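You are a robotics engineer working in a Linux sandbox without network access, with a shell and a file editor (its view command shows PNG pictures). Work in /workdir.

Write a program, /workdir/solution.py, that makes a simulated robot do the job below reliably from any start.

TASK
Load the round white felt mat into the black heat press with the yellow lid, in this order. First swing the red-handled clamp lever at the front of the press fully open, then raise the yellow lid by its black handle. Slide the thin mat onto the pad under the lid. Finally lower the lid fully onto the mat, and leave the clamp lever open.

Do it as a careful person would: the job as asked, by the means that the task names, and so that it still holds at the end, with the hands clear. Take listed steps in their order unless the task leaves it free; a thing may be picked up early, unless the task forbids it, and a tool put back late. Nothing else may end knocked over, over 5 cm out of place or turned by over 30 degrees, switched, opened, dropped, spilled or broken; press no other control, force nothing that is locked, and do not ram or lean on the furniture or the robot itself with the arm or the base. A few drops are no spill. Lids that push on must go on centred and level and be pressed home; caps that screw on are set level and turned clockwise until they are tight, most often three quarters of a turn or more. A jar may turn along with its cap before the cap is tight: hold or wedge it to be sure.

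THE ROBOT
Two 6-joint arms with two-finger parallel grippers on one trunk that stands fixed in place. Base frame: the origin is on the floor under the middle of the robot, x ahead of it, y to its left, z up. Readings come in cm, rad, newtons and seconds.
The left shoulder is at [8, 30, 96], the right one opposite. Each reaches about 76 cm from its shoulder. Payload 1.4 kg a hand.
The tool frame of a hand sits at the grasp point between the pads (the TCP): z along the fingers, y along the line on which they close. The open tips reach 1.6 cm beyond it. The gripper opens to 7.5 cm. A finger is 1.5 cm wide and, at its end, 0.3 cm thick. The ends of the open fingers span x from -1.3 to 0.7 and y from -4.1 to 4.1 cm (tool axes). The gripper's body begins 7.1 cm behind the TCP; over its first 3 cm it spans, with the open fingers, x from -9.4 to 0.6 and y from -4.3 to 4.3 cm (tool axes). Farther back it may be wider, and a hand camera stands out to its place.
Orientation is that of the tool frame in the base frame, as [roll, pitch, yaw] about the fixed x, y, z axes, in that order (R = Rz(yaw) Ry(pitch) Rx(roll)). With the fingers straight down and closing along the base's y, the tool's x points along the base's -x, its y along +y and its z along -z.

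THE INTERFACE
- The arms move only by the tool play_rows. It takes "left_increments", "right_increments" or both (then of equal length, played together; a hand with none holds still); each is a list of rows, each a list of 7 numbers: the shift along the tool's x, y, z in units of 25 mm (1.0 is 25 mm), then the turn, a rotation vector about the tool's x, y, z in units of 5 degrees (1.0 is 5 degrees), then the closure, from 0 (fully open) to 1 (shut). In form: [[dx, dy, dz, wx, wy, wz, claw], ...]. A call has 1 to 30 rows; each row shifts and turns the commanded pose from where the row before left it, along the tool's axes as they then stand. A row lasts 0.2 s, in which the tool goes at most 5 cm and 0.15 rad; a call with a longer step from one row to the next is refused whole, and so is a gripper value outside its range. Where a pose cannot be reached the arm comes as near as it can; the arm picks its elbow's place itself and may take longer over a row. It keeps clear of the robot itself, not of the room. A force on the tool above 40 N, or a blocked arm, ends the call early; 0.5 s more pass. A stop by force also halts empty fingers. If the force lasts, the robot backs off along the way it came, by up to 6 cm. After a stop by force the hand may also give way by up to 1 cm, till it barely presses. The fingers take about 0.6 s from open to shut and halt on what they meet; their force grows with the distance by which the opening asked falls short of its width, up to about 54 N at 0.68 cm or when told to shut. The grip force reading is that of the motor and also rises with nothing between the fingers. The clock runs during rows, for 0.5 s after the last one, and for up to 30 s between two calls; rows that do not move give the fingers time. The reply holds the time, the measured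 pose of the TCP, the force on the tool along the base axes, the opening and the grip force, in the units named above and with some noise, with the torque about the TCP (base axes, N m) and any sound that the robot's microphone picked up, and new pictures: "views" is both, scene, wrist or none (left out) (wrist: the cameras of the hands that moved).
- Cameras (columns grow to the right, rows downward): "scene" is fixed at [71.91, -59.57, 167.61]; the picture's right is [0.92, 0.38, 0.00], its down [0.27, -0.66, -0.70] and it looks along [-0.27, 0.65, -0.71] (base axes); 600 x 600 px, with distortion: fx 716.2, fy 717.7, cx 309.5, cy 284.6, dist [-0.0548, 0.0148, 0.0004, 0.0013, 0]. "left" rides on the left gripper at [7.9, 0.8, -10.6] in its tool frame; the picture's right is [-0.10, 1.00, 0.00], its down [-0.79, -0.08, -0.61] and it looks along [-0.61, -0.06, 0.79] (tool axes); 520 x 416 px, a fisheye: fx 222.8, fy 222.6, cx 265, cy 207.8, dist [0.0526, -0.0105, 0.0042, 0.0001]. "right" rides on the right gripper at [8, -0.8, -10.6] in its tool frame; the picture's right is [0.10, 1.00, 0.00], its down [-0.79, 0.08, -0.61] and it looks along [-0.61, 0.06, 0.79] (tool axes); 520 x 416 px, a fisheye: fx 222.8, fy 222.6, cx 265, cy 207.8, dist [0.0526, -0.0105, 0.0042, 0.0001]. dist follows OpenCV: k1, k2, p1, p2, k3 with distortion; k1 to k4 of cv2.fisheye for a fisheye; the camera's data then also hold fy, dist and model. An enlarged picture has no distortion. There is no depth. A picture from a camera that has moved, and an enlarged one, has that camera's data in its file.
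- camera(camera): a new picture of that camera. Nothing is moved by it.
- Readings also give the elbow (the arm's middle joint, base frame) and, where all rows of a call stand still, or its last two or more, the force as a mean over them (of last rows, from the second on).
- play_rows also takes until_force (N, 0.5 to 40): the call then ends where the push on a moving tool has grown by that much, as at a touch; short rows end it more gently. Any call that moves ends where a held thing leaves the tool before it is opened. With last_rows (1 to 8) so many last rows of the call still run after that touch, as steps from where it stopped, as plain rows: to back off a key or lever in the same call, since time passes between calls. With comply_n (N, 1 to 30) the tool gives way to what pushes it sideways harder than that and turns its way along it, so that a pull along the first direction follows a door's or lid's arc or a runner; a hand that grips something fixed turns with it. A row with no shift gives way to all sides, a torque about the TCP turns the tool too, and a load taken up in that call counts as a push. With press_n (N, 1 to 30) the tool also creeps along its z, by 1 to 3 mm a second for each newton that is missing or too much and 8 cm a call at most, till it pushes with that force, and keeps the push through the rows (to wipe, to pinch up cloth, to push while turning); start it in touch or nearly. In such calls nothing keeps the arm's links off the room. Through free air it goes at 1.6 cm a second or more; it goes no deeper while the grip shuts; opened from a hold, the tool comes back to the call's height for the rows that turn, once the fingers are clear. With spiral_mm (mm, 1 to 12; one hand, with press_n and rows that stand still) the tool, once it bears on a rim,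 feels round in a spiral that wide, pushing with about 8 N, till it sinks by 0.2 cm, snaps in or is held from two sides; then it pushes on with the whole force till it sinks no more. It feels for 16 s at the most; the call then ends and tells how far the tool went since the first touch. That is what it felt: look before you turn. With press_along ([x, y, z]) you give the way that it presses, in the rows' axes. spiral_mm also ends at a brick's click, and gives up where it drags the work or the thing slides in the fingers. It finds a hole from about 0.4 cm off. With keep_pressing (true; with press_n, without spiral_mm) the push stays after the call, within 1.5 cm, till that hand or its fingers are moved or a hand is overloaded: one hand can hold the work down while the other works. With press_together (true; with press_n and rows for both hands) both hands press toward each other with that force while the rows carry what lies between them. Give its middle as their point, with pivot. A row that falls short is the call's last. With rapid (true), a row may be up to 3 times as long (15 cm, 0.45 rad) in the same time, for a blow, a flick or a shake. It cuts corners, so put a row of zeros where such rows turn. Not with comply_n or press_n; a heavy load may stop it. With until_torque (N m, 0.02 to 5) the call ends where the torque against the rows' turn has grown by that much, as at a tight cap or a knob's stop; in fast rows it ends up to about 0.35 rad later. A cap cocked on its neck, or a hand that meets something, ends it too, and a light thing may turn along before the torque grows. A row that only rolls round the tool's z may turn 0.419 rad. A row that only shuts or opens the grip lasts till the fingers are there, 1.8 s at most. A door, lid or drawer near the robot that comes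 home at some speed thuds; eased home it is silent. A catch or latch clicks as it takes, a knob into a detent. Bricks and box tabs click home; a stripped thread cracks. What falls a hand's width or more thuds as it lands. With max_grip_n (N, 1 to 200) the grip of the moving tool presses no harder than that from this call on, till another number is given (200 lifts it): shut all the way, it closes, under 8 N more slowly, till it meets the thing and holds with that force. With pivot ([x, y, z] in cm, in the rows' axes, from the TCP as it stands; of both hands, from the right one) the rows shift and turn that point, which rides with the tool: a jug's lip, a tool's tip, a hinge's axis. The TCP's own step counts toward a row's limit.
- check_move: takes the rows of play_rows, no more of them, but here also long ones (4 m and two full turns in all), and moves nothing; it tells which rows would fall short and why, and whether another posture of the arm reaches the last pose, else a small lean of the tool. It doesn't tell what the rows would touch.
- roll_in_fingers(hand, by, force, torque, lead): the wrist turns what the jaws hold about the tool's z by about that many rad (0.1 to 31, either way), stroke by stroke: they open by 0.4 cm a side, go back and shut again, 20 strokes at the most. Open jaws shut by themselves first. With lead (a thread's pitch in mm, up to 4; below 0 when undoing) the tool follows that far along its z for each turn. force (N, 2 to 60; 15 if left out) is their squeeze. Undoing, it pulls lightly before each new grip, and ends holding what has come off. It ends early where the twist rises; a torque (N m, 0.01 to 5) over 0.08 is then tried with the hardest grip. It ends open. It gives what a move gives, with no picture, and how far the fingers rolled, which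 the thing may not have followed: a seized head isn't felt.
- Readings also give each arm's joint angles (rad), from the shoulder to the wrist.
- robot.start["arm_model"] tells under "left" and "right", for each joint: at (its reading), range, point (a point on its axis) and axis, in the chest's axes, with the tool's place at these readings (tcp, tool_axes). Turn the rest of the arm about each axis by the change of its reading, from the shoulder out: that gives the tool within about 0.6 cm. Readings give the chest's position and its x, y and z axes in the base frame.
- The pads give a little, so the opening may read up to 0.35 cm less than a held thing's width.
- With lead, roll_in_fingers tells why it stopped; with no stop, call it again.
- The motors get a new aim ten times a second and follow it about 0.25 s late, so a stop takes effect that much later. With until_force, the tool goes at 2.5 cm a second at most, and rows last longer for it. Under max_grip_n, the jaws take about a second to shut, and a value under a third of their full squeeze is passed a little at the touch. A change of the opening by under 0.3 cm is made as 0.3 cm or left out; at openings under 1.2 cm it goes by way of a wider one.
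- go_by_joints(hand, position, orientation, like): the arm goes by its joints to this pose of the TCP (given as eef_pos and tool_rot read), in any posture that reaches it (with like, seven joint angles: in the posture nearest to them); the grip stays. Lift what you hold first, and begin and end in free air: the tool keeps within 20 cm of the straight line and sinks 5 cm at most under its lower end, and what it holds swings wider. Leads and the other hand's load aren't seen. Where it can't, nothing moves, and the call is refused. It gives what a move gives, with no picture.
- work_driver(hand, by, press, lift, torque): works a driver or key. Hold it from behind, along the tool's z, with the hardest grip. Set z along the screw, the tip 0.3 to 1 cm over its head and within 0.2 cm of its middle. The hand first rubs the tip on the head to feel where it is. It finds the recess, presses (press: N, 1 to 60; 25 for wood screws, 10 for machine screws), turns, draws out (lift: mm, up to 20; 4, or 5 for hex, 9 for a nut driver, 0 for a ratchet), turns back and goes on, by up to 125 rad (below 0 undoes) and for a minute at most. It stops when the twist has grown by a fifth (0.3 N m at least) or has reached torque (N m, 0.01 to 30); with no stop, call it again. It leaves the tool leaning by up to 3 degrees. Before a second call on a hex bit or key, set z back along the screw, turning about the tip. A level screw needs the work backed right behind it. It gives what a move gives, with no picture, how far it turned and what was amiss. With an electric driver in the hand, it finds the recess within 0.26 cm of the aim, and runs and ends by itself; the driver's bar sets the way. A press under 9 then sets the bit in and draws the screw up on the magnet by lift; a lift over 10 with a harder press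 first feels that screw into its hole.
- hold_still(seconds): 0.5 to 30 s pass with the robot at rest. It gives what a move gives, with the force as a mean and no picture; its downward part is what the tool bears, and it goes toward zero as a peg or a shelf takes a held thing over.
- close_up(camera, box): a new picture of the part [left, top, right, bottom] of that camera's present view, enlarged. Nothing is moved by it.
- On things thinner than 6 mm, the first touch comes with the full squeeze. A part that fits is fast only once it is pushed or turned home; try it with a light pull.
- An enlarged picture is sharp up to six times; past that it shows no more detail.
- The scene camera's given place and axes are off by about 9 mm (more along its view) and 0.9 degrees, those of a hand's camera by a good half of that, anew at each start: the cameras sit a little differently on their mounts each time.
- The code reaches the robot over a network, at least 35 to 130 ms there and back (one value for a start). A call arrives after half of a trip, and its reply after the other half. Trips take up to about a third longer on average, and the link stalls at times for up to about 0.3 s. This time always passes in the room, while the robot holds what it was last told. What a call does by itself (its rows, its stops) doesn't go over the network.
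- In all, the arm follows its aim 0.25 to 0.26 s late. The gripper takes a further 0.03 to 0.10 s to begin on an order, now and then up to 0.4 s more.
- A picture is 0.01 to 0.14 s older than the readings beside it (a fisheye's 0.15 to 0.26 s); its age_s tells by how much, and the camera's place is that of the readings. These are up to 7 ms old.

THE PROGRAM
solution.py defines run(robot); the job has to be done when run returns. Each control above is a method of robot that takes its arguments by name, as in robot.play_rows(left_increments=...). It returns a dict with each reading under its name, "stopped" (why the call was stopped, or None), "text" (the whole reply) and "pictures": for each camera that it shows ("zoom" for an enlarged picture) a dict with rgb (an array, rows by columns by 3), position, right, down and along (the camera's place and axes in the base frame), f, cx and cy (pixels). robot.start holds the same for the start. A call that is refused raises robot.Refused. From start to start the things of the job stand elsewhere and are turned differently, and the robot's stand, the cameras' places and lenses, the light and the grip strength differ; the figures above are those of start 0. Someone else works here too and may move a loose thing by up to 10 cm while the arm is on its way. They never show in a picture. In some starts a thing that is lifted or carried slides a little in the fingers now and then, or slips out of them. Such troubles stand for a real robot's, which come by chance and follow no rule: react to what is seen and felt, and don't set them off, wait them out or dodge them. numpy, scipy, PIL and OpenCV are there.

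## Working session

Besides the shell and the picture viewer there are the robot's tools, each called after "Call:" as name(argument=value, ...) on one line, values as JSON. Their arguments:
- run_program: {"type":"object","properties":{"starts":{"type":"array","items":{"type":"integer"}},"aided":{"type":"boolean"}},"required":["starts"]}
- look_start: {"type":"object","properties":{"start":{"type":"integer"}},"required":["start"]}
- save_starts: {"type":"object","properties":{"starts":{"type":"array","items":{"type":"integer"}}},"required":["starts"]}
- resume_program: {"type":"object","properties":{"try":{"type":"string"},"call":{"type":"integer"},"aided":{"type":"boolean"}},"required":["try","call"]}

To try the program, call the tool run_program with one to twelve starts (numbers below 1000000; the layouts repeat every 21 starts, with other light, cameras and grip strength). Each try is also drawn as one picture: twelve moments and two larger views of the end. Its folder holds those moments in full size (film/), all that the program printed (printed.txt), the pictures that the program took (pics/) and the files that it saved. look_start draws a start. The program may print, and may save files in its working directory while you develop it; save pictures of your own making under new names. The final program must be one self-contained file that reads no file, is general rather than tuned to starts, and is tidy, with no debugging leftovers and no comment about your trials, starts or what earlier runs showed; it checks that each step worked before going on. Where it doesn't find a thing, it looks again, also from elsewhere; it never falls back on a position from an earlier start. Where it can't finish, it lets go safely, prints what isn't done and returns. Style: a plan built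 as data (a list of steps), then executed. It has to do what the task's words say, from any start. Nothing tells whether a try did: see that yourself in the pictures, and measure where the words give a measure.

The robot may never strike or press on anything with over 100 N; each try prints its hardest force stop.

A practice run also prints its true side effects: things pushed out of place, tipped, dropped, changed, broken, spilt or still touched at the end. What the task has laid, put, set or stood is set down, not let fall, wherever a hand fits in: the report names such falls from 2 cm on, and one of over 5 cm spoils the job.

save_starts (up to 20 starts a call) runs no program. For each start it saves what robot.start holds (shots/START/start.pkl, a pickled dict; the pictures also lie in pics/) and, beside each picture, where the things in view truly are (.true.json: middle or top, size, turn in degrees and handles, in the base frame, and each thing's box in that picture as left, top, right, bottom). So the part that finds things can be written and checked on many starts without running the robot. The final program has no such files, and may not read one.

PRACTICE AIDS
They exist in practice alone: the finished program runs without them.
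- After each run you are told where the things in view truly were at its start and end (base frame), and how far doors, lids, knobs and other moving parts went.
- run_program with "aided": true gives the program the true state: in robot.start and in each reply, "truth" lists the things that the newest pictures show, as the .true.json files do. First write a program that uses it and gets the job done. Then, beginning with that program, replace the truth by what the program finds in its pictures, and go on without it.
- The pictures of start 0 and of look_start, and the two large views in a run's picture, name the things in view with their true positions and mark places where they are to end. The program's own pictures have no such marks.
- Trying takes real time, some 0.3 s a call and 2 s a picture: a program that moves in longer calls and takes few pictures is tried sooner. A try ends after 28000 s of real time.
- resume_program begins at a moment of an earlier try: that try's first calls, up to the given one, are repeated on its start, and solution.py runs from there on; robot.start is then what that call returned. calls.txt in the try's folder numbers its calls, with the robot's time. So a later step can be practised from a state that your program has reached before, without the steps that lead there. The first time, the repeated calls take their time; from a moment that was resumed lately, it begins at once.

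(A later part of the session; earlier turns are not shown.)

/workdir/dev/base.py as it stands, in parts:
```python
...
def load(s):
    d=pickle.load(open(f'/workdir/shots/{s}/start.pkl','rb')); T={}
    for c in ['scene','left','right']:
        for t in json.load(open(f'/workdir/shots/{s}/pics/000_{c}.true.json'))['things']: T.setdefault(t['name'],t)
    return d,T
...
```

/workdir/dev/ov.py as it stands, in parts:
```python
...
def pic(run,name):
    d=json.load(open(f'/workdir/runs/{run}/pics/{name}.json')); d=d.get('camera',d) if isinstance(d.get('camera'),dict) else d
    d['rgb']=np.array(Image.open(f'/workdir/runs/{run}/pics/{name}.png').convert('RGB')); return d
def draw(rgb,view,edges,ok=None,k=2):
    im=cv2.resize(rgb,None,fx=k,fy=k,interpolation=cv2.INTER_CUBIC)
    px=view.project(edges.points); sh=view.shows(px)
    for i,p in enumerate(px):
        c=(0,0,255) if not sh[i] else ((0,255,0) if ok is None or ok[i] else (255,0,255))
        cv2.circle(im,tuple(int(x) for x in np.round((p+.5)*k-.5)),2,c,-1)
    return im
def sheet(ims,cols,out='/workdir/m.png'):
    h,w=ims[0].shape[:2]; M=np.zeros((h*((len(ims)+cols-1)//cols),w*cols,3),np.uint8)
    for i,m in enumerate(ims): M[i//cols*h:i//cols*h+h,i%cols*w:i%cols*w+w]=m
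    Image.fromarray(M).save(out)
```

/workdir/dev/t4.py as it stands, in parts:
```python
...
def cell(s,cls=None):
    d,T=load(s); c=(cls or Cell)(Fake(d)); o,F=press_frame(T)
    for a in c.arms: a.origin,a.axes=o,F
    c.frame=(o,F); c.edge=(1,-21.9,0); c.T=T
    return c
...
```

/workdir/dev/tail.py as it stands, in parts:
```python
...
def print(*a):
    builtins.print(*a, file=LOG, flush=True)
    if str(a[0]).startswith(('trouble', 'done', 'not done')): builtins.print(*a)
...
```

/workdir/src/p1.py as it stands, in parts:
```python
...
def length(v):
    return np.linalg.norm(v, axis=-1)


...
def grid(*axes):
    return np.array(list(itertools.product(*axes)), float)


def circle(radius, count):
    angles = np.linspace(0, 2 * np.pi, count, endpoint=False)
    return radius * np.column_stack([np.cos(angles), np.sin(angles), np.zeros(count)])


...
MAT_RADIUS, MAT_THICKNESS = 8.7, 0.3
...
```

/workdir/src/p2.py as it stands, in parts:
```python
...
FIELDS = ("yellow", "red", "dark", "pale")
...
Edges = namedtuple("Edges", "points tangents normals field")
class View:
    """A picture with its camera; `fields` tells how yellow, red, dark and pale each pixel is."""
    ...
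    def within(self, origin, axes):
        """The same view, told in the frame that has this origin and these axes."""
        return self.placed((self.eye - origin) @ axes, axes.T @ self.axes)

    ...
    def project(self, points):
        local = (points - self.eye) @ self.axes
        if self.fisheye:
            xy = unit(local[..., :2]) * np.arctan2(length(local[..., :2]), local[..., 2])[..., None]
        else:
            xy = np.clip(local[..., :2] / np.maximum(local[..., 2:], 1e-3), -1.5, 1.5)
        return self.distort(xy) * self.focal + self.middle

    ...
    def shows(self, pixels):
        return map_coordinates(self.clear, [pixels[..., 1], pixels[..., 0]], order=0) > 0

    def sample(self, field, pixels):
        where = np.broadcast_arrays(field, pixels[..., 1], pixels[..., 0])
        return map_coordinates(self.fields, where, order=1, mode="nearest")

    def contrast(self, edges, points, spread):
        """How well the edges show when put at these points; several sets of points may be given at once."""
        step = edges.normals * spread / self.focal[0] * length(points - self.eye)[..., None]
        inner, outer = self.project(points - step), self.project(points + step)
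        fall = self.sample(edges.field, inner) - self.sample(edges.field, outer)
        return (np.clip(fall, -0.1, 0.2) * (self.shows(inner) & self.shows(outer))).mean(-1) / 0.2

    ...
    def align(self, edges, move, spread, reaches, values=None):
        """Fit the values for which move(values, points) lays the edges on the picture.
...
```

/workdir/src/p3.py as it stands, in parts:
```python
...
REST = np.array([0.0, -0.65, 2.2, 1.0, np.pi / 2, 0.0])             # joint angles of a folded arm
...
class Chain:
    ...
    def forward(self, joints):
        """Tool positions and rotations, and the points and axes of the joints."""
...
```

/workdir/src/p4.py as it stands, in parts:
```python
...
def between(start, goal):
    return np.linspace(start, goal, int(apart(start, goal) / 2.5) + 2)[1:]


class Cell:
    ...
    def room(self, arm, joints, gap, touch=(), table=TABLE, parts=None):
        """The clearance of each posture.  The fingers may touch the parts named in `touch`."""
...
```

View /workdir/runs/031_start5/pics/171_right.png

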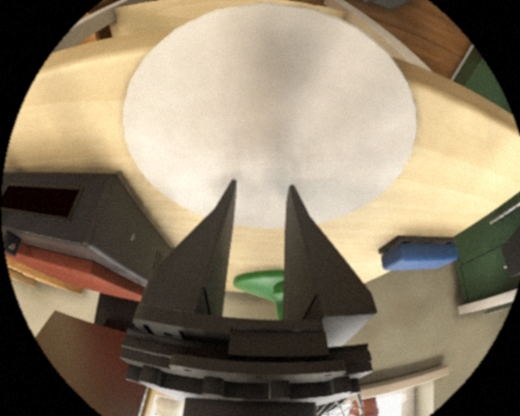

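```bash
cd /workdir && cat dev/lg.sh; cat dev/ed.py; cat dev/t4.py; cat runs/031_start5/log.txt | cut -c1-220 | sed -n 40,140p
```

```text
#!/bin/bash
# short log of a try
grep -v "^  look c.*fit\|^  survey c.*fit\|^  check press\|^  check arms\|^  near" /workdir/runs/$1/log.txt | sed 's/TRUE lever=65.0/T/; s/(the readings are.*//; s/; the commanded pose.*//; s/ lever=6[0-9.]*//' | cut -c1-150
def edit(f,*pairs):
    s=open(f).read()
    for a,b in pairs:
        assert s.count(a)==1,(f,a,s.count(a)); s=s.replace(a,b)
    open(f,'w').write(s)
import sys,time
from base import load,press_frame
exec(''.join(open(f'/workdir/src/p{i}.py').read() for i in(1,2,3,4)))
np.set_printoptions(precision=2,suppress=True,linewidth=200)
class Fake:
    def __init__(s,d): s.start=d
def cell(s,cls=None):
    d,T=load(s); c=(cls or Cell)(Fake(d)); o,F=press_frame(T)
    for a in c.arms: a.origin,a.axes=o,F
    c.frame=(o,F); c.edge=(1,-21.9,0); c.T=T
    return c
if __name__=='__main__':
  for s in(0,1,12,9):
    c=cell(s)
    for a in c.arms:
        p=a.chain.forward(REST[None])[0][0]
        t=time.time(); r=c.route(a,REST,7.5)
        print(s,a.side,p,(p-a.origin)@a.axes,c.room(a,np.array([a.joints,REST]),7.5),len(r),round(time.time()-t,2),[round(c.rate(a,[P],7.5),1) for P in LOOKOUTS])
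   !! STOP call 63 stopped in row 30 (left hand): the arm was blocked; the commanded pose is now the measured one
  fingers c65 (5.2,) gap 5.17 at [ 3.09  6.95 30.32]
  -> c66 t=117.8 Fmax=12 lid=52.8 held=None
  survey c67 fit 0.50 0.51 0.69 lid 51.4 lever 65.5
  check lid_is_up False lid=51.4 lever=65.0 TRUE lever=65.0 lid=50.9 mat=[-3.3 22.7  0.1] tilt=0
raise the lid
  stroke left (-60,-10) [51.37 58.  ]
  look c69 l [ 0.6 10.7 31. ](-59,17) fit 0.82 0.80 0.00 lid 51.2 lever 65.0 org [67.3 -7.9 79.7] tw [ 0.3  0.1 -1.1]
  fingers c80 (0,) gap 2.16 at [ 2.    6.49 29.93]
   !! STOP call 81 stopped in row 27 (left hand): the arm was blocked; the commanded pose is now the measured one
  fingers c83 (5.2,) gap 5.15 at [ 4.43  6.68 30.97]
  -> c84 t=140.3 Fmax=15 lid=56.3 held=None
  survey c85 fit 0.55 0.61 0.69 lid 56.1 lever 65.2
  check lid_is_up True lid=56.1 lever=65.0 TRUE lever=65.0 lid=55.6 mat=[-3.3 22.7  0.1] tilt=0
  look c86 l [ 3.1 11.2 32.3](-61,19) fit 0.77 0.74 0.00 lid 56.0 lever 65.0 org [67.3 -8.  79.7] tw [-0.  -0.  -1.2]
  survey c87 fit 0.55 0.61 0.69 lid 56.1 lever 65.0
  mat [-3.23 22.64  0.3 ] TRUE lever=65.0 lid=55.6 mat=[-3.3 22.7  0.1] tilt=0
draw the mat to the table's edge
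  look c89 l [-5.8 21.9  9. ](1,68) fit 0.87 0.78 0.00 lid 55.8 lever 65.0 org [67.4 -7.6 80. ] tw [ 0.5  0.1 -1. ]
  near [-3.21 22.84  0.3 ] TRUE lever=65.0 lid=55.6 mat=[-3.3 22.7  0.1] tilt=0
  near [-3.27 22.76  0.3 ] TRUE lever=65.0 lid=55.6 mat=[-3.3 22.7  0.1] tilt=0
  wiped to [-17.4  22.4   1.5] for [-17.4  24.    0.3]
  -> c106 t=170.7 Fmax=12 lid=56.1 held=None
  look c107 l [-19.3  23.6   7.6](6,68) fit 0.88 0.50 0.00 lid 55.8 lever 65.0 org [67.5 -7.3 80.2] tw [ 0.3  0.3 -1.2]
  mat [-16.54  22.93   0.3 ] TRUE lever=65.0 lid=55.6 mat=[-16.4  22.8   0.1] tilt=0
take the mat
  look c110 r [-25.1  27.7  10.3](-50,40) fit 0.82 0.96 0.00 lid 56.0 lever 65.0 org [68.1 -7.8 79.9] tw [-1.2 -1.6  1.3]
  near [-16.58  22.86   0.3 ] TRUE lever=65.0 lid=55.6 mat=[-16.4  22.8   0.1] tilt=0
  near [-16.72  22.8    0.3 ] TRUE lever=65.0 lid=55.6 mat=[-16.4  22.8   0.1] tilt=0
  fingers c119 (0, 12) gap 2.86 at [-23.51  25.64   0.69]
   !! STOP call 120 stopped in row 6 (right hand): the held thing left the tool; the commanded pose is now the measured one
trouble: the right arm met something
  check take_mat False lid=56.1 lever=65.0 TRUE lever=65.0 lid=55.6 mat=[-15.   22.6   2.3] tilt=14
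  look c122 r [-21.8  25.7   4.3](-51,36) fit 0.90 0.85 0.00 lid 56.2 lever 65.0 org [68.1 -7.9 80.2] tw [ 0.2 -1.4  1.3]
  mat [ 2.99 -7.69  0.3 ] TRUE lever=65.0 lid=55.6 mat=[-15.   22.6   2.3] tilt=14
draw the mat to the table's edge
trouble: no hand can get there
  fingers c124 (5.2,) gap 5.17 at [-21.66  25.71   4.49]
  check draw_mat_to_edge False lid=56.1 lever=65.0 TRUE lever=65.0 lid=55.6 mat=[-15.2  22.8   0.1] tilt=0
  look c126 r [-23.8  28.1   6. ](-51,36) fit 0.90 0.93 0.00 lid 56.2 lever 65.0 org [68.1 -7.8 80.4] tw [-0.1 -1.2  1.2]
  mat [-15.46  22.98   0.3 ] TRUE lever=65.0 lid=55.6 mat=[-15.2  22.8   0.1] tilt=0
draw the mat to the table's edge
  look c128 r [-17.6  22.7   9.2](2,67) fit 0.83 0.33 0.00 lid 55.9 lever 65.0 org [67.5 -8.  79.8] tw [-1.1 -2.  -0.3]
  near [-15.29  22.85   0.3 ] TRUE lever=65.0 lid=55.6 mat=[-15.2  22.8   0.1] tilt=0
trouble: the mat is no longer where it was
  check draw_mat_to_edge False lid=56.1 lever=65.0 TRUE lever=65.0 lid=55.6 mat=[-15.2  22.8   0.1] tilt=0
  look c138 r [-16.6  23.2   6.2](-2,68) fit 0.84 0.38 0.00 lid 56.2 lever 65.0 org [67.8 -8.1 79.9] tw [-0.5 -1.9 -0.1]
  mat [-15.37  22.98   0.3 ] TRUE lever=65.0 lid=55.6 mat=[-15.2  22.8   0.1] tilt=0
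draw the mat to the table's edge
  look c140 r [-17.7  22.9   8.3](1,68) fit 0.90 0.40 0.00 lid 55.9 lever 65.0 org [67.6 -8.1 79.9] tw [-0.9 -1.9 -0.1]
  near [-15.3   22.97   0.3 ] TRUE lever=65.0 lid=55.6 mat=[-15.2  22.8   0.1] tilt=0
  near [-15.24  23.18   0.3 ] TRUE lever=65.0 lid=55.6 mat=[-15.2  22.8   0.1] tilt=0
  wiped to [-17.6  24.    1.1] for [-17.4  24.    0.3]
  -> c151 t=235.3 Fmax=10 lid=56.1 held=None
  look c152 r [-19.2  24.1   8.2](0,69) fit 0.90 0.40 0.00 lid 55.9 lever 65.0 org [67.7 -8.  79.9] tw [-1.  -2.1 -0.1]
  mat [-16.84  23.98   0.3 ] TRUE lever=65.0 lid=55.6 mat=[-16.7  23.9   0.1] tilt=0
take the mat
  look c154 r [-25.2  28.9   9.9](-50,40) fit 0.84 0.98 0.00 lid 55.9 lever 65.0 org [68.1 -7.8 80.1] tw [-1.  -1.6  1.3]
  near [-16.91  23.91   0.3 ] TRUE lever=65.0 lid=55.6 mat=[-16.7  23.9   0.1] tilt=0
  near [-16.95  24.02   0.3 ] TRUE lever=65.0 lid=55.6 mat=[-16.7  23.9   0.1] tilt=0
  fingers c165 (0, 12) gap 2.7 at [-23.58  26.87   0.68]
  fingers c167 (0,) gap 0.23 at [-15.99  27.21  12.75]
  -> c167 t=258.6 Fmax=5 lid=56.1 held=[-2.  0.  8.]
lay the mat on the pad
  look c169 r [-16.6  25.2  12.9](-30,10) fit 0.81 0.90 0.00 lid 56.0 lever 65.0 org [68.  -7.9 79.4] tw [ 1.3 -1.7  0.8]
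  survey c170 fit 0.77 0.83 0.66 lid 56.0 lever 65.0
  look c173 r [-11.2  17.5  11.9](-51,13) fit 0.66 0.66 0.00 lid 55.9 lever 65.0 org [67.7 -7.8 79.6] tw [ 0.7 -1.8  1. ]
  fingers c178 (2.2,) gap 2.24 at [-7.41 12.74 11.01]
  -> c180 t=275.6 Fmax=10 lid=56.1 held=None
  look c181 r [-9.7 16.8 12.8](-65,14) fit 0.64 0.59 0.00 lid 55.8 lever 65.0 org [67.4 -7.6 80. ] tw [-0.3 -1.5  1.5]
  mat [-2.47  7.    7.5 ] TRUE lever=65.0 lid=55.4 mat=[-2.3  7.   7.3] tilt=0
slide the mat to the middle of the pad
  nudge right (-70,36) [-3.6 17.6  6.6] [-2.9 11.5  6.6] outside
  look c183 r [-5.1 23.  14.2](-68,37) fit 0.65 0.28 0.68 lid 56.0 lever 65.0 org [67.7 -8.1 80.5] tw [-1.7  0.2  1. ]
  near [-2.48  7.54  7.5 ] TRUE lever=65.0 lid=55.4 mat=[-2.3  7.   7.3] tilt=0
  -> c196 t=295.8 Fmax=10 lid=56.1 held=None
  look c197 r [-4.6 17.  13.6](-71,37) fit 0.70 0.55 0.53 lid 55.9 lever 65.0 org [67.5 -8.1 80.4] tw [-1.2  0.4  1.7]
  mat [-2.11  2.5   7.5 ] TRUE lever=65.0 lid=55.3 mat=[-2.1  2.3  7.3] tilt=0
slide the mat to the middle of the pad
  nudge right (-70,36) [-8.6  9.7  7.2] [-6.   6.8  7.2] pad
  look c199 r [-10.1  14.7  14.4](-70,36) fit 0.78 0.87 0.57 lid 55.8 lever 65.1 org [67.5 -8.2 80.1] tw [-1.8  0.5  1.5]
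  near [-2.11  2.43  7.5 ] TRUE lever=65.0 lid=55.3 mat=[-2.1  2.3  7.3] tilt=0
  wiped to [-6.6  7.1  7.7] for [-6.   6.8  7.2]
  -> c214 t=316.5 Fmax=10 lid=56.1 held=None
  look c215 r [-8.4 12.  14.2](-71,37) fit 0.66 0.65 0.55 lid 55.7 lever 65.0 org [67.4 -8.  80. ] tw [-1.4  0.7  1.6]
  mat [-0.19  0.48  7.5 ] TRUE lever=65.0 lid=55.1 mat=[-0.2  0.4  7.3] tilt=0
  survey c216 fit 0.71 0.81 0.19 lid 55.7 lever 49.5
  check lid_is_down False lid=55.7 lever=65.0 TRUE lever=65.0 lid=55.1 mat=[-0.2  0.4  7.3] tilt=0
lower the lid
  stroke left (-68,0) [55.67  0.  ]
  look c219 l [ 3.3 11.6 32.8](-72,19) fit 0.81 0.79 0.00 lid 55.3 lever 65.0 org [67.3 -7.8 79.7] tw [-0.3 -0.5 -1. ]
  look c224 l [ 1.8 10.6 32.4](-78,18) fit 0.79 0.77 0.00 lid 55.4 lever 65.0 org [67.4 -7.6 79.6] tw [ 0.2 -0.4 -1.1]
  fingers c232 (0,) gap 2.08 at [ 2.9   5.96 30.78]
   !! STOP call 234 stopped in row 10 (left hand): the arm was blocked; the commanded pose is now the measured one
  fingers c236 (5.2,) gap 5.17 at [-7.52  5.8  13.52]
  -> c237 t=354.1 Fmax=13 lid=0.8 held=None
  survey c238 fit 0.76 0.83 0.62 lid 0.3 lever 64.9
  check lid_is_down True lid=0.3 lever=65.0 TRUE lever=65.0 lid=0.2 mat=[-0.1  0.4  7.3] tilt=0
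  check arms_are_folded False lid=0.3 lever=65.0 TRUE lever=65.0 lid=0.2 mat=[-0.1  0.4  7.3] tilt=0
take the hands away
  -> c239 t=360.9 Fmax=1 lid=0.3 held=None
```

```bash
cd /workdir && cat dev/ov.py; ls dev; cat runs/031_start5/pics/171_right.json | head -c 1500; ls runs/031_start5/pics | tail -80 | tr '\n' ' '
```

```text
import sys,json,pickle,time
sys.path.insert(0,'/workdir/dev')
from base import load,press_frame
from PIL import Image
exec(''.join(open(f'/workdir/src/p{i}.py').read() for i in(1,2,3)))
np.set_printoptions(precision=2,suppress=True,linewidth=200)
def pic(run,name):
    d=json.load(open(f'/workdir/runs/{run}/pics/{name}.json')); d=d.get('camera',d) if isinstance(d.get('camera'),dict) else d
    d['rgb']=np.array(Image.open(f'/workdir/runs/{run}/pics/{name}.png').convert('RGB')); return d
def draw(rgb,view,edges,ok=None,k=2):
    im=cv2.resize(rgb,None,fx=k,fy=k,interpolation=cv2.INTER_CUBIC)
    px=view.project(edges.points); sh=view.shows(px)
    for i,p in enumerate(px):
        c=(0,0,255) if not sh[i] else ((0,255,0) if ok is None or ok[i] else (255,0,255))
        cv2.circle(im,tuple(int(x) for x in np.round((p+.5)*k-.5)),2,c,-1)
    return im
def sheet(ims,cols,out='/workdir/m.png'):
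    h,w=ims[0].shape[:2]; M=np.zeros((h*((len(ims)+cols-1)//cols),w*cols,3),np.uint8)
    for i,m in enumerate(ims): M[i//cols*h:i//cols*h+h,i%cols*w:i%cols*w+w]=m
    Image.fromarray(M).save(out)
ba.py
base.py
beam.py
coll.py
e1.py
e2.py
e3.py
e4.py
e5.py
e6.py
e7.py
e8.py
e9.py
ed.py
items.pkl
lg.sh
meas1.py
meas2.py
mk.py
mk.sh
mont.py
motion.py
ov.py
reach1.py
reach2.py
s_lid.py
s_lid2.py
s_lid3.py
s_pick.py
s_pick2.py
s_pick3.py
s_pick4.py
s_post.py
sceneviews.pkl
stiff.py
t1.py
t2.py
t3.py
t4.py
t5.py
t6.py
t7.py
t8.py
t9.py
tail.py
u1.py
u2.py
u3.py
u4.py
u5.py
u6.py
u7.py
u8.py
v1.py
v2.py
v3.py
v4.py
v5.py
v6.py
v7.py
v8.py
v9.py
vis.py
x.py
y.py
{"position": [33.34, -11.05, 90.22], "right": [-0.7692, 0.6376, -0.0427], "down": [0.3154, 0.4368, 0.8424], "along": [0.5557, 0.6345, -0.5371], "f": 222.8, "cx": 265.0, "cy": 207.8, "fy": 222.6, "dist": [0.0526, -0.0105, 0.0042, 0.0001], "model": "fisheye", "age_s": 0.228}011_right.json 011_right.png 030_scene.json 030_scene.png 031_scene.json 031_scene.png 034_right.json 034_right.png 046_scene.json 046_scene.png 048_right.json 048_right.png 064_scene.json 064_scene.png 069_left.json 069_left.png 083_scene.json 083_scene.png 085_left.json 085_left.png 103_scene.json 103_scene.png 104_left.json 104_left.png 105_scene.json 105_scene.png 107_left.json 107_left.png 118_left.json 118_left.png 128_left.json 128_left.png 132_right.json 132_right.png 140_right.json 140_right.png 145_right.json 145_right.png 150_right.json 150_right.png 152_right.json 152_right.png 160_right.json 160_right.png 163_right.json 163_right.png 165_right.json 165_right.png 171_right.json 171_right.png 179_right.json 179_right.png 181_right.json 181_right.png 186_right.json 186_right.png 198_right.json 198_right.png 199_scene.json 199_scene.png 202_right.json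 202_right.png 211_right.json 211_right.png 213_right.json 213_right.png 228_right.json 228_right.png 230_right.json 230_right.png 247_right.json 247_right.png 248_scene.json 248_scene.png 251_left.json 251_left.png 256_left.json 256_left.png 272_scene.json 272_scene.png 
```

```bash
cd /workdir && sed -n 1,12p runs/031_start5/calls.txt; sed -n 112,140p runs/031_start5/calls.txt | cut -c1-200; ls runs/031_start5; cat dev/mk.py
```

```text
1 6.0 s play_rows
2 8.9 s play_rows
3 9.0 s camera
4 9.4 s camera
5 10.5 s camera
6 14.7 s camera
7 16.8 s camera
8 21.8 s play_rows
9 21.9 s camera
10 23.6 s play_rows
11 24.5 s play_rows
12 25.3 s play_rows
112 185.9 s play_rows
113 186.8 s play_rows
114 187.6 s play_rows
115 189.3 s play_rows
116 190.1 s play_rows
117 190.3 s camera
118 192.2 s play_rows
119 194.9 s play_rows
120 196.8 s play_rows
121 198.2 s play_rows
122 198.3 s camera
123 200.3 s play_rows
124 201.4 s play_rows
125 202.6 s play_rows
126 202.8 s camera
127 208.9 s play_rows
128 209.1 s camera
129 210.2 s play_rows
130 211.0 s play_rows
131 212.6 s play_rows
132 213.5 s play_rows
133 214.3 s play_rows
134 215.1 s play_rows
135 215.3 s camera
136 216.2 s play_rows
137 217.4 s play_rows
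138 217.5 s camera
139 220.2 s play_rows
140 220.4 s camera
calls.txt
film
film.png
log.txt
mounts.pkl
pics
printed.txt
solution.py
# mk.py try stand first last [extra code file]: write dev/x.py for a resume
import sys,pickle
t,st,a,b=sys.argv[1:5]
m=pickle.load(open(f'/workdir/runs/{t}/mounts.pkl','rb'))
s=f"\nFIRST,LAST={a},{b}; FRAME=FR['{st}']; MOUNTS={m!r}\n"
if len(sys.argv)>5: s+=open(sys.argv[5]).read()
open('/workdir/dev/x.py','w').write(s)
```

```bash
cd /workdir/dev && cat > w1.py <<'EOF'
from ov import *
F=np.array([[.7071,-.7071,0],[.7071,.7071,0],[0,0,1]]); o=np.array([67.18,-7.82,80])
ims=[]
for name,true in(('171_right',(-15.2,22.8)),('150_right',None),('160_right',None)):
    d=pic('031_start5',name); v=View(d).within(o,F)
    print(name,v.eye)
    for rng in ((np.arange(-12,13)-15.4,np.arange(-12,13)+23),(np.arange(-26,16),np.arange(-40,41))):
        rim = circle(1, 72)
        edges = Edges(MAT_RADIUS * rim, np.cross(Z, rim), rim, np.full(len(rim), FIELDS.index("pale")))
        places = grid(*rng, [0.15])
        sp=1.2 * v.focal[0] / length(v.eye - places.mean(0))
        scores = v.contrast(edges, edges.points + places[:, None], sp)
        i=np.argsort(-scores)[:3]; print(sp,places[i],scores[i])
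        place = places[scores.argmax()]
        shift, matched, _ = v.align(edges, lambda values, points: points + place + np.append(values, 0),[2, 2], (10, 6, 3))
        place=place+np.append(shift,0)
        print(place,matched.mean(),v.contrast(edges, edges.points + place, 3))
    ims.append(draw(d['rgb'],v,edges._replace(points=edges.points+place),matched,1))
sheet(ims,3)
EOF
python3 w1.py
```

```text
171_right [-26.21  21.64  10.22]
18.019415326951105 [[-16.4   22.     0.15]
 [-16.4   23.     0.15]
 [-15.4   22.     0.15]] [0.83 0.73 0.71]
[-15.85  21.43   0.15] 0.3194444444444444 0.40655407
8.459416556891759 [[ 13.   -11.     0.15]
 [ 13.   -12.     0.15]
 [ 14.   -11.     0.15]] [0.62 0.59 0.58]
[ 14.09 -12.48   0.15] 0.5 0.30733642
150_right [-32.76  28.05  15.58]
11.24830141817243 [[-14.4   22.     0.15]
 [-15.4   22.     0.15]
 [-14.4   21.     0.15]] [0.94 0.86 0.8 ]
[-14.76  22.49   0.15] 0.25 0.4671122
6.358457474746415 [[-15.    22.     0.15]
 [  5.   -10.     0.15]
 [-14.    20.     0.15]] [0.64 0.63 0.62]
[-14.85  22.25   0.15] 0.25 0.43611866
160_right [-26.28  21.89  10.08]
18.10305593191098 [[-16.4   22.     0.15]
 [-17.4   22.     0.15]
 [-15.4   22.     0.15]] [0.83 0.68 0.68]
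[-16.26  21.53   0.15] 0.1388888888888889 0.30249682
8.414823669294245 [[ 15.   -12.     0.15]
 [ 14.   -12.     0.15]
 [ 15.   -11.     0.15]] [0.7  0.64 0.62]
[ 15.09 -13.5    0.15] 0.4861111111111111 0.35723287
```

View /workdir/m.png

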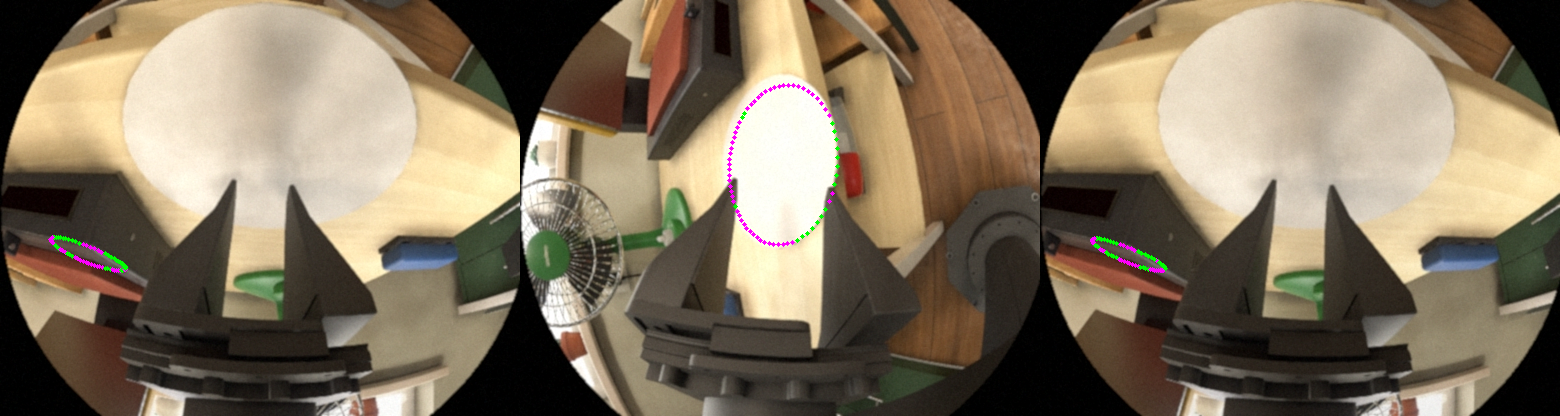

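```bash
cd /workdir/dev && cat base.py && cat > w2.py <<'EOF'
from ov import *
for s in range(40):
    d,T=load(s); m=np.array(T['felt slipmat']['centre']); out=[]
    for c in('scene','left','right'):
        v=View(d['pictures'][c]); px=v.project(m+circle(4,8)); ok=v.shows(px)
        if ok.sum()>4 and ((m-v.eye)@v.axes[:,2])>0: out.append('%s pale %.2f dark %.2f'%(c[0],np.median(v.sample(3,px)[ok]),np.median(v.sample(2,px)[ok])))
    print(s,out)
EOF
python3 w2.py
```

```text
import numpy as np, cv2, pickle, json
from scipy.spatial.transform import Rotation as Rot

def unit(v):
    v=np.asarray(v,float); return v/np.linalg.norm(v)
def rv(v): return Rot.from_rotvec(np.asarray(v,float)).as_matrix()
def logr(R): return Rot.from_matrix(R).as_rotvec()
def rpy(a): return Rot.from_euler('xyz',a).as_matrix()
def to_rpy(R): return Rot.from_matrix(R).as_euler('xyz')
def frame(z,y):
    z=unit(z); y=unit(np.asarray(y,float)-z*np.dot(y,z)); return np.column_stack([np.cross(y,z),y,z])
def axis_rot(a,t):
    K=np.array([[0,-a[2],a[1]],[a[2],0,-a[0]],[-a[1],a[0],0]])
    return np.eye(3)+np.sin(t)*K+(1-np.cos(t))*K@K

class Kin:
    def __init__(s,start,side):
        m=start['arm_model'][side]; C=np.array(start['chest axes']).T; c=np.array(start['chest position'])
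        k=[i for i,a in enumerate(m['axis']) if np.linalg.norm(a)>0.5]; s.k=k
        s.at=np.array(m['at'])[k]; s.lim=np.array(m['range'])[k]
        s.pt=np.array(m['point'])[k]@C.T+c; s.ax=np.array([unit(a) for a in np.array(m['axis'])[k]@C.T])
        s.p0=C@np.array(m['tcp'])+c; U,_,V=np.linalg.svd(C@np.array(m['tool_axes']).T); s.R0=U@V
    def fk(s,q,full=False):
        R=np.eye(3); t=np.zeros(3); P=[];A=[]
        for i in range(6):
            P.append(R@s.pt[i]+t); A.append(R@s.ax[i])
            Ri=axis_rot(s.ax[i],q[i]-s.at[i]); t=t+R@(s.pt[i]-Ri@s.pt[i]); R=R@Ri
        p=R@s.p0+t; Rt=R@s.R0
        return (p,Rt,np.array(P),np.array(A)) if full else (p,Rt)
    def ik(s,p,R,q,margin=0.0,it=60):
        q=np.array(q,float); lo=s.lim[:,0]+margin; hi=s.lim[:,1]-margin
        for _ in range(it):
            pc,Rc,P,A=s.fk(q,True)
            e=np.r_[p-pc,20*logr(R@Rc.T)]
            if np.linalg.norm(e)<0.02: break
            J=np.vstack([np.cross(A,pc-P).T,20*A.T])
            d=J.T@np.linalg.solve(J@J.T+1.0*np.eye(6),e)
            q=np.clip(q+d*min(1,0.4/max(abs(d).max(),1e-9)),lo,hi)
        pc,Rc=s.fk(q)
        return q,np.linalg.norm(np.r_[p-pc,20*logr(R@Rc.T)])

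class Cam:
    def __init__(s,d):
        s.rgb=d.get('rgb'); s.p=np.array(d['position'],float)
        U,_,V=np.linalg.svd(np.column_stack([d['right'],d['down'],d['along']])); s.R=U@V
        s.K=np.array([[d['f'],0,d['cx']],[0,d.get('fy',d['f']),d['cy']],[0,0,1.]])
        s.model=d.get('model'); s.dist=np.array(d.get('dist',[0,0,0,0,0]),float)
    def proj(s,X):
        Y=(np.atleast_2d(X)-s.p)@s.R
        if s.model=='fisheye':
            r=np.hypot(Y[:,0],Y[:,1])+1e-12; t=np.arctan2(r,Y[:,2]); k=s.dist
            td=t*(1+k[0]*t**2+k[1]*t**4+k[2]*t**6+k[3]*t**8); xy=Y[:,:2]*(td/r)[:,None]
        else:
            x=Y[:,0]/Y[:,2]; y=Y[:,1]/Y[:,2]; r2=x*x+y*y; k1,k2,p1,p2,k3=s.dist
            g=1+k1*r2+k2*r2**2+k3*r2**3
            xy=np.c_[x*g+2*p1*x*y+p2*(r2+2*x*x),y*g+p1*(r2+2*y*y)+2*p2*x*y]
        return xy*[s.K[0,0],s.K[1,1]]+s.K[:2,2]
    def rays(s,uv):
        uv=np.atleast_2d(np.asarray(uv,float)); xy=(uv-s.K[:2,2])/[s.K[0,0],s.K[1,1]]
        if s.model=='fisheye':
            td=np.hypot(xy[:,0],xy[:,1])+1e-12; t=td.copy(); k=s.dist
            for _ in range(8): t=td/(1+k[0]*t**2+k[1]*t**4+k[2]*t**6+k[3]*t**8)
            Y=np.c_[xy*(np.sin(t)/td)[:,None],np.cos(t)]
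        else:
            n=cv2.undistortPoints(uv.reshape(-1,1,2),s.K,s.dist).reshape(-1,2)
            Y=np.c_[n,np.ones(len(n))]; Y/=np.linalg.norm(Y,axis=1)[:,None]
        return Y@s.R.T
    def on_z(s,uv,z):
        r=s.rays(uv); return s.p+r*((z-s.p[2])/r[:,2])[:,None]

def load(s):
    d=pickle.load(open(f'/workdir/shots/{s}/start.pkl','rb')); T={}
    for c in ['scene','left','right']:
        for t in json.load(open(f'/workdir/shots/{s}/pics/000_{c}.true.json'))['things']: T.setdefault(t['name'],t)
    return d,T
def press_frame(T):
    h=T['heat press']; a=np.radians(h['yaw']+90); u=np.array([np.cos(a),np.sin(a),0]); v=np.array([-u[1],u[0],0])
    o=np.array(h['centre'])-3*u; o[2]=h['foot_top_z'][0]
    return o,np.column_stack([u,v,[0,0,1]])
0 ['s pale 1.64 dark 0.12', 'l pale 1.62 dark 0.01', 'r pale 1.63 dark 0.05']
1 ['s pale 1.50 dark 0.05', 'l pale 1.71 dark 0.07', 'r pale 1.64 dark 0.01']
2 ['s pale 1.46 dark 0.08', 'r pale 1.48 dark 0.06']
3 ['s pale 1.63 dark 0.07', 'l pale 1.31 dark 0.04', 'r pale 1.63 dark 0.08']
4 ['s pale 1.59 dark 0.07', 'l pale 1.57 dark 0.10', 'r pale 1.57 dark 0.01']
5 ['s pale 1.49 dark 0.10', 'l pale 1.58 dark 0.01', 'r pale 1.59 dark 0.01']
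6 ['s pale 1.48 dark 0.14', 'l pale 1.53 dark 0.06', 'r pale 1.54 dark 0.03']
7 ['s pale 1.51 dark 0.06', 'l pale 1.79 dark 0.01', 'r pale 1.62 dark 0.05']
8 ['s pale 1.44 dark 0.04', 'l pale 0.95 dark 0.69', 'r pale 1.53 dark 0.05']
9 ['s pale 1.47 dark 0.06', 'r pale 1.26 dark 0.20']
10 ['s pale 1.72 dark 0.01', 'r pale 1.66 dark 0.02']
11 ['s pale 1.55 dark 0.11', 'l pale 1.65 dark 0.07', 'r pale 1.74 dark 0.01']
12 ['s pale 1.47 dark 0.05', 'l pale 1.66 dark 0.08']
13 ['s pale 1.73 dark 0.08', 'l pale 1.69 dark 0.01', 'r pale 1.65 dark 0.04']
14 ['s pale 1.61 dark 0.09', 'l pale 1.66 dark 0.04', 'r pale 1.72 dark 0.07']
15 ['s pale 1.39 dark 0.12', 'r pale 1.55 dark 0.08']
16 ['s pale 1.52 dark 0.02', 'r pale 1.33 dark 0.09']
17 ['s pale 1.58 dark 0.12', 'l pale 1.63 dark 0.10']
18 ['s pale 1.35 dark 0.10', 'l pale 1.57 dark 0.05', 'r pale 1.64 dark 0.05']
19 ['s pale 1.53 dark 0.10', 'l pale 1.29 dark 0.48', 'r pale 1.61 dark 0.01']
20 ['s pale 1.61 dark 0.08', 'l pale 1.48 dark 0.10', 'r pale 1.54 dark 0.09']
21 ['s pale 1.69 dark 0.02', 'l pale 1.78 dark 0.01', 'r pale 1.68 dark 0.04']
22 ['s pale 1.47 dark 0.07', 'l pale 1.55 dark 0.08', 'r pale 1.45 dark 0.01']
23 ['s pale 1.60 dark 0.07', 'r pale 1.53 dark 0.05']
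24 ['s pale 1.67 dark 0.01', 'l pale 1.57 dark 0.04', 'r pale 1.79 dark 0.01']
25 ['s pale 1.57 dark 0.11', 'l pale 1.50 dark 0.03', 'r pale 1.48 dark 0.10']
26 ['s pale 1.61 dark 0.16', 'l pale 0.89 dark 0.70', 'r pale 1.54 dark 0.04']
27 ['s pale 1.51 dark 0.15', 'l pale 1.64 dark 0.10', 'r pale 1.70 dark 0.15']
28 ['s pale 1.43 dark 0.11', 'l pale 1.55 dark 0.01', 'r pale 1.45 dark 0.02']
29 ['s pale 1.65 dark 0.02', 'l pale 1.39 dark 0.25', 'r pale 1.66 dark 0.02']
30 ['s pale 1.37 dark 0.05', 'r pale 1.29 dark 0.11']
31 ['s pale 1.53 dark 0.11', 'r pale 1.59 dark 0.01']
32 ['s pale 1.61 dark 0.05', 'l pale 1.76 dark 0.07', 'r pale 1.79 dark 0.01']
33 ['s pale 1.50 dark 0.09', 'l pale 1.51 dark 0.01']
34 ['s pale 1.49 dark 0.04', 'l pale 1.60 dark 0.06', 'r pale 1.65 dark 0.06']
35 ['s pale 1.53 dark 0.08', 'l pale 0.86 dark 0.68', 'r pale 1.58 dark 0.03']
36 ['s pale 1.57 dark 0.10', 'r pale 1.59 dark 0.08']
37 ['s pale 1.56 dark 0.08', 'r pale 1.33 dark 0.07']
38 ['s pale 1.69 dark 0.11', 'l pale 1.62 dark 0.06']
39 ['s pale 1.57 dark 0.05', 'l pale 1.66 dark 0.07', 'r pale 1.66 dark 0.01']
```

```bash
cd /workdir/dev && cat > w3.py <<'EOF'
from t4 import *
for s in range(21):
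    c=cell(s); out=[]
    for a in c.arms:
        r=[]
        for goal in (REST, REST+a.joints[0]*np.eye(6)[0], REST+a.joints[0]*np.eye(6)[0]+0.6*np.eye(6)[4]):
            p=between(a.joints,goal); r.append(round(float(c.room(a,p,7.5).min()),1))
        out.append((a.side,a.joints.round(1),r))
    print(s,*out)
print(a.chain.forward(REST[None])[:2])
EOF
python3 w3.py
```

```text
0 ('right', array([-0. ,  0.5,  1.6,  1. ,  1.6, -0. ]), [5.0, 5.0, 5.7]) ('left', array([ 0. ,  0.1,  2.1,  0.9,  1.6, -0. ]), [2.5, 2.5, 2.4])
1 ('right', array([ 0. ,  0.5,  1.6,  1. ,  1.6, -0. ]), [5.0, 5.0, 5.7]) ('left', array([ 0. ,  0.1,  2.1,  0.9,  1.6, -0. ]), [4.7, 4.7, 4.5])
2 ('right', array([-1.1,  0.4,  1.7,  1. ,  1.6, -1.1]), [2.8, 5.0, 5.7]) ('left', array([ 0. ,  0.5,  1.6,  1.1,  1.6, -0. ]), [5.0, 5.0, 5.2])
3 ('right', array([-0. ,  0.5,  1.6,  1. ,  1.6, -0. ]), [5.0, 5.0, 5.8]) ('left', array([ 0. ,  0.1,  2.1,  0.9,  1.6, -0. ]), [4.6, 4.6, 4.4])
4 ('right', array([ 0. ,  0.5,  1.6,  1. ,  1.6, -0. ]), [5.0, 5.0, 5.8]) ('left', array([ 0. ,  0.1,  2.1,  0.9,  1.6, -0. ]), [2.6, 2.6, 2.5])
5 ('right', array([-0. ,  0.5,  1.6,  1. ,  1.6, -0. ]), [5.0, 5.0, 5.7]) ('left', array([ 0. ,  0.1,  2.1,  0.9,  1.6, -0. ]), [2.5, 2.5, 2.5])
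6 ('right', array([-0. ,  0.5,  1.6,  1. ,  1.6, -0. ]), [5.0, 5.0, 5.7]) ('left', array([ 0. ,  0.1,  2.1,  0.9,  1.6, -0. ]), [2.5, 2.5, 2.5])
7 ('right', array([ 0. ,  0.5,  1.6,  1. ,  1.6, -0. ]), [5.0, 5.0, 5.7]) ('left', array([-0. ,  0.1,  2.1,  0.9,  1.6, -0. ]), [2.7, 2.7, 2.7])
8 ('right', array([ 0. ,  0.5,  1.6,  1. ,  1.6, -0. ]), [5.0, 5.0, 5.7]) ('left', array([ 0. ,  0.1,  2.1,  0.9,  1.6, -0. ]), [4.7, 4.7, 4.5])
9 ('right', array([-1.1,  0.4,  1.7,  1. ,  1.6, -1.1]), [2.6, 5.0, 5.7]) ('left', array([ 0. ,  0.5,  1.6,  1. ,  1.6, -0. ]), [4.7, 4.7, 4.6])
10 ('right', array([-1.1,  0.4,  1.7,  1. ,  1.6, -1.1]), [2.8, 4.9, 5.7]) ('left', array([ 0. ,  0.5,  1.6,  1. ,  1.6, -0. ]), [4.8, 4.8, 4.7])
11 ('right', array([-0. ,  0.5,  1.6,  1. ,  1.6, -0. ]), [5.0, 5.0, 5.7]) ('left', array([ 0. ,  0.1,  2.1,  1. ,  1.6, -0. ]), [2.6, 2.6, 2.5])
12 ('right', array([0. , 0.5, 1.6, 1. , 1.6, 0. ]), [5.0, 5.0, 5.7]) ('left', array([-0. ,  0.1,  2.1,  0.9,  1.6, -0. ]), [3.7, 3.7, 3.6])
13 ('right', array([ 0. ,  0.5,  1.6,  1. ,  1.6, -0. ]), [5.0, 5.0, 5.7]) ('left', array([-0. ,  0.1,  2.1,  0.9,  1.6, -0. ]), [2.5, 2.5, 2.5])
14 ('right', array([-0. ,  0.5,  1.6,  1. ,  1.6, -0. ]), [5.0, 5.0, 5.7]) ('left', array([ 0. ,  0.1,  2.1,  0.9,  1.6, -0. ]), [2.6, 2.6, 2.5])
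15 ('right', array([-1.1,  0.4,  1.7,  1. ,  1.6, -1.1]), [2.8, 5.0, 5.8]) ('left', array([-0. ,  0.5,  1.6,  1.1,  1.6, -0. ]), [4.7, 4.7, 4.6])
16 ('right', array([-1.1,  0.4,  1.7,  1. ,  1.6, -1.1]), [2.7, 5.0, 5.8]) ('left', array([ 0. ,  0.5,  1.6,  1. ,  1.6, -0. ]), [4.7, 4.7, 4.6])
17 ('right', array([-0. ,  0.5,  1.6,  1. ,  1.6, -0. ]), [5.0, 5.0, 5.7]) ('left', array([-0. ,  0.1,  2.1,  0.9,  1.6, -0. ]), [3.7, 3.7, 3.6])
18 ('right', array([-0. ,  0.5,  1.6,  1. ,  1.6, -0. ]), [5.0, 5.0, 5.7]) ('left', array([ 0. ,  0.1,  2.1,  0.9,  1.6, -0. ]), [4.5, 4.5, 4.3])
19 ('right', array([-0. ,  0.5,  1.6,  1. ,  1.6, -0. ]), [5.0, 5.0, 5.7]) ('left', array([-0. ,  0.1,  2.1,  0.9,  1.6, -0. ]), [4.6, 4.6, 4.4])
20 ('right', array([ 0. ,  0.5,  1.6,  1. ,  1.6, -0. ]), [5.0, 5.0, 5.7]) ('left', array([-0. ,  0.1,  2.1,  0.9,  1.6, -0. ]), [4.7, 4.7, 4.5])
(array([[ 26.13,  30.01, 101.13]]), array([[[-0.83, -0.  ,  0.56],
        [-0.  ,  1.  , -0.  ],
        [-0.56, -0.  , -0.83]]]))
```

```bash
cd /workdir && cat runs/031_start3/printed.txt | cut -c1-400; grep -n "lay the mat" -A32 runs/031_start3/log.txt | cut -c1-190 | head -60
```

```text
trouble: the right hand did not get to its place
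trouble: the right hand did not get to its place
trouble: the right hand did not get to its place
trouble: the right hand did not get to its place
trouble: the right hand did not get to its place
trouble: the right hand did not get to its place
trouble: the right hand did not get to its place
not done: take the hands away
101:lay the mat on the pad
102-  look c182 r [-17.   25.2  11.9](-30,13) fit 0.88 0.98 0.00 lid 48.1 lever 65.0 org [71.3 -3.8 79.9] tw [0.5 0.3 0.2]
103-  survey c183 fit 0.76 0.88 0.59 lid 47.9 lever 65.0
104-  look c186 r [-11.3  17.9  12.2](-50,12) fit 0.86 0.97 0.00 lid 48.0 lever 65.0 org [71.5 -4.1 79.9] tw [ 0.7 -0.   0.2]
105-  fingers c192 (2.2,) gap 2.2 at [-7.4  12.76 10.92]
106-  -> c194 t=269.6 Fmax=11 lid=48.1 held=None
107-  look c195 r [-9.7 16.9 13.7](-64,11) fit 0.88 0.99 0.00 lid 47.9 lever 65.0 org [71.3 -4.1 79.9] tw [0.7 0.2 0.3]
108-  mat [-2.34  7.46  7.5 ] TRUE lever=65.0 lid=47.7 mat=[-2.2  7.4  7.3] tilt=0
109-slide the mat to the middle of the pad
110-  nudge right (-50,36) [-2.7 18.1  6.6] [-2.5 11.3  6.6] outside
111-  look c197 r [-6.2 22.1 13.2](-50,35) fit 0.78 0.80 0.57 lid 48.0 lever 64.8 org [71.4 -4.5 80.1] tw [ 0.7 -1.1 -0.2]
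112-  near [-2.36  7.7   7.5 ] TRUE lever=65.0 lid=47.7 mat=[-0.6 -1.2  7.3] tilt=0
113-  -> c211 t=290.1 Fmax=11 lid=48.1 held=None
114-  look c212 r [-5.5 16.  13.8](-50,36) fit 0.74 0.79 0.20 lid 47.8 lever 65.0 org [71.1 -4.3 80. ] tw [ 0.9 -0.9  0.2]
115-  mat [-0.64 -1.13  7.5 ] TRUE lever=65.0 lid=47.6 mat=[-0.6 -1.2  7.3] tilt=0
116-  nudge right (-10,36) [-7.1 -8.3  7.2] [-5.8 -6.9  7.2] pad
117-slide the mat to the middle of the pad
118-  nudge right (-10,36) [-7.1 -8.3  7.2] [-5.8 -6.9  7.2] pad
119-  look c215 r [-4.9  5.5 32.1](-16,23) fit 0.90 0.89 0.00 lid 47.7 lever 65.0 org [71.  -4.5 80. ] tw [0.7 0.3 0.3]
120-trouble: the right hand did not get to its place
121-  check centre_mat False lid=48.1 lever=65.0 TRUE lever=65.0 lid=47.6 mat=[-0.6 -1.2  7.3] tilt=0
122-  look c219 r [-7.  10.1 45.2](-21,12) fit 0.86 0.86 0.00 lid 48.0 lever 65.0 org [70.8 -4.4 79.8] tw [ 0.7 -0.3  0.5]
123-  survey c220 fit 0.74 0.81 0.62 lid 47.7 lever 65.0
124-  mat [-0.61 -1.22  7.5 ] TRUE lever=65.0 lid=47.6 mat=[-0.6 -1.2  7.3] tilt=0
125-  nudge right (-10,36) [-6.6 -8.9  7.2] [-5.3 -7.3  7.2] pad
126-slide the mat to the middle of the pad
127-  nudge right (-10,36) [-6.6 -8.9  7.2] [-5.3 -7.3  7.2] pad
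128-  look c222 r [-7.  10.  45.4](-22,12) fit 0.85 0.85 0.00 lid 48.1 lever 65.0 org [70.6 -4.6 80.3] tw [0.6 0.4 0.6]
129-trouble: the right hand did not get to its place
130-  check centre_mat False lid=48.1 lever=65.0 TRUE lever=65.0 lid=47.6 mat=[-0.6 -1.2  7.3] tilt=0
131-  look c226 r [-12.3  13.1  52.2](-26,5) fit 0.75 0.99 0.00 lid 48.1 lever 65.0 org [70.6 -4.5 80. ] tw [ 0.7 -0.3  0. ]
132-  survey c227 fit 0.75 0.82 0.62 lid 47.7 lever 65.0
133-  mat [-0.61 -1.22  7.5 ] TRUE lever=65.0 lid=47.6 mat=[-0.6 -1.2  7.3] tilt=0
```

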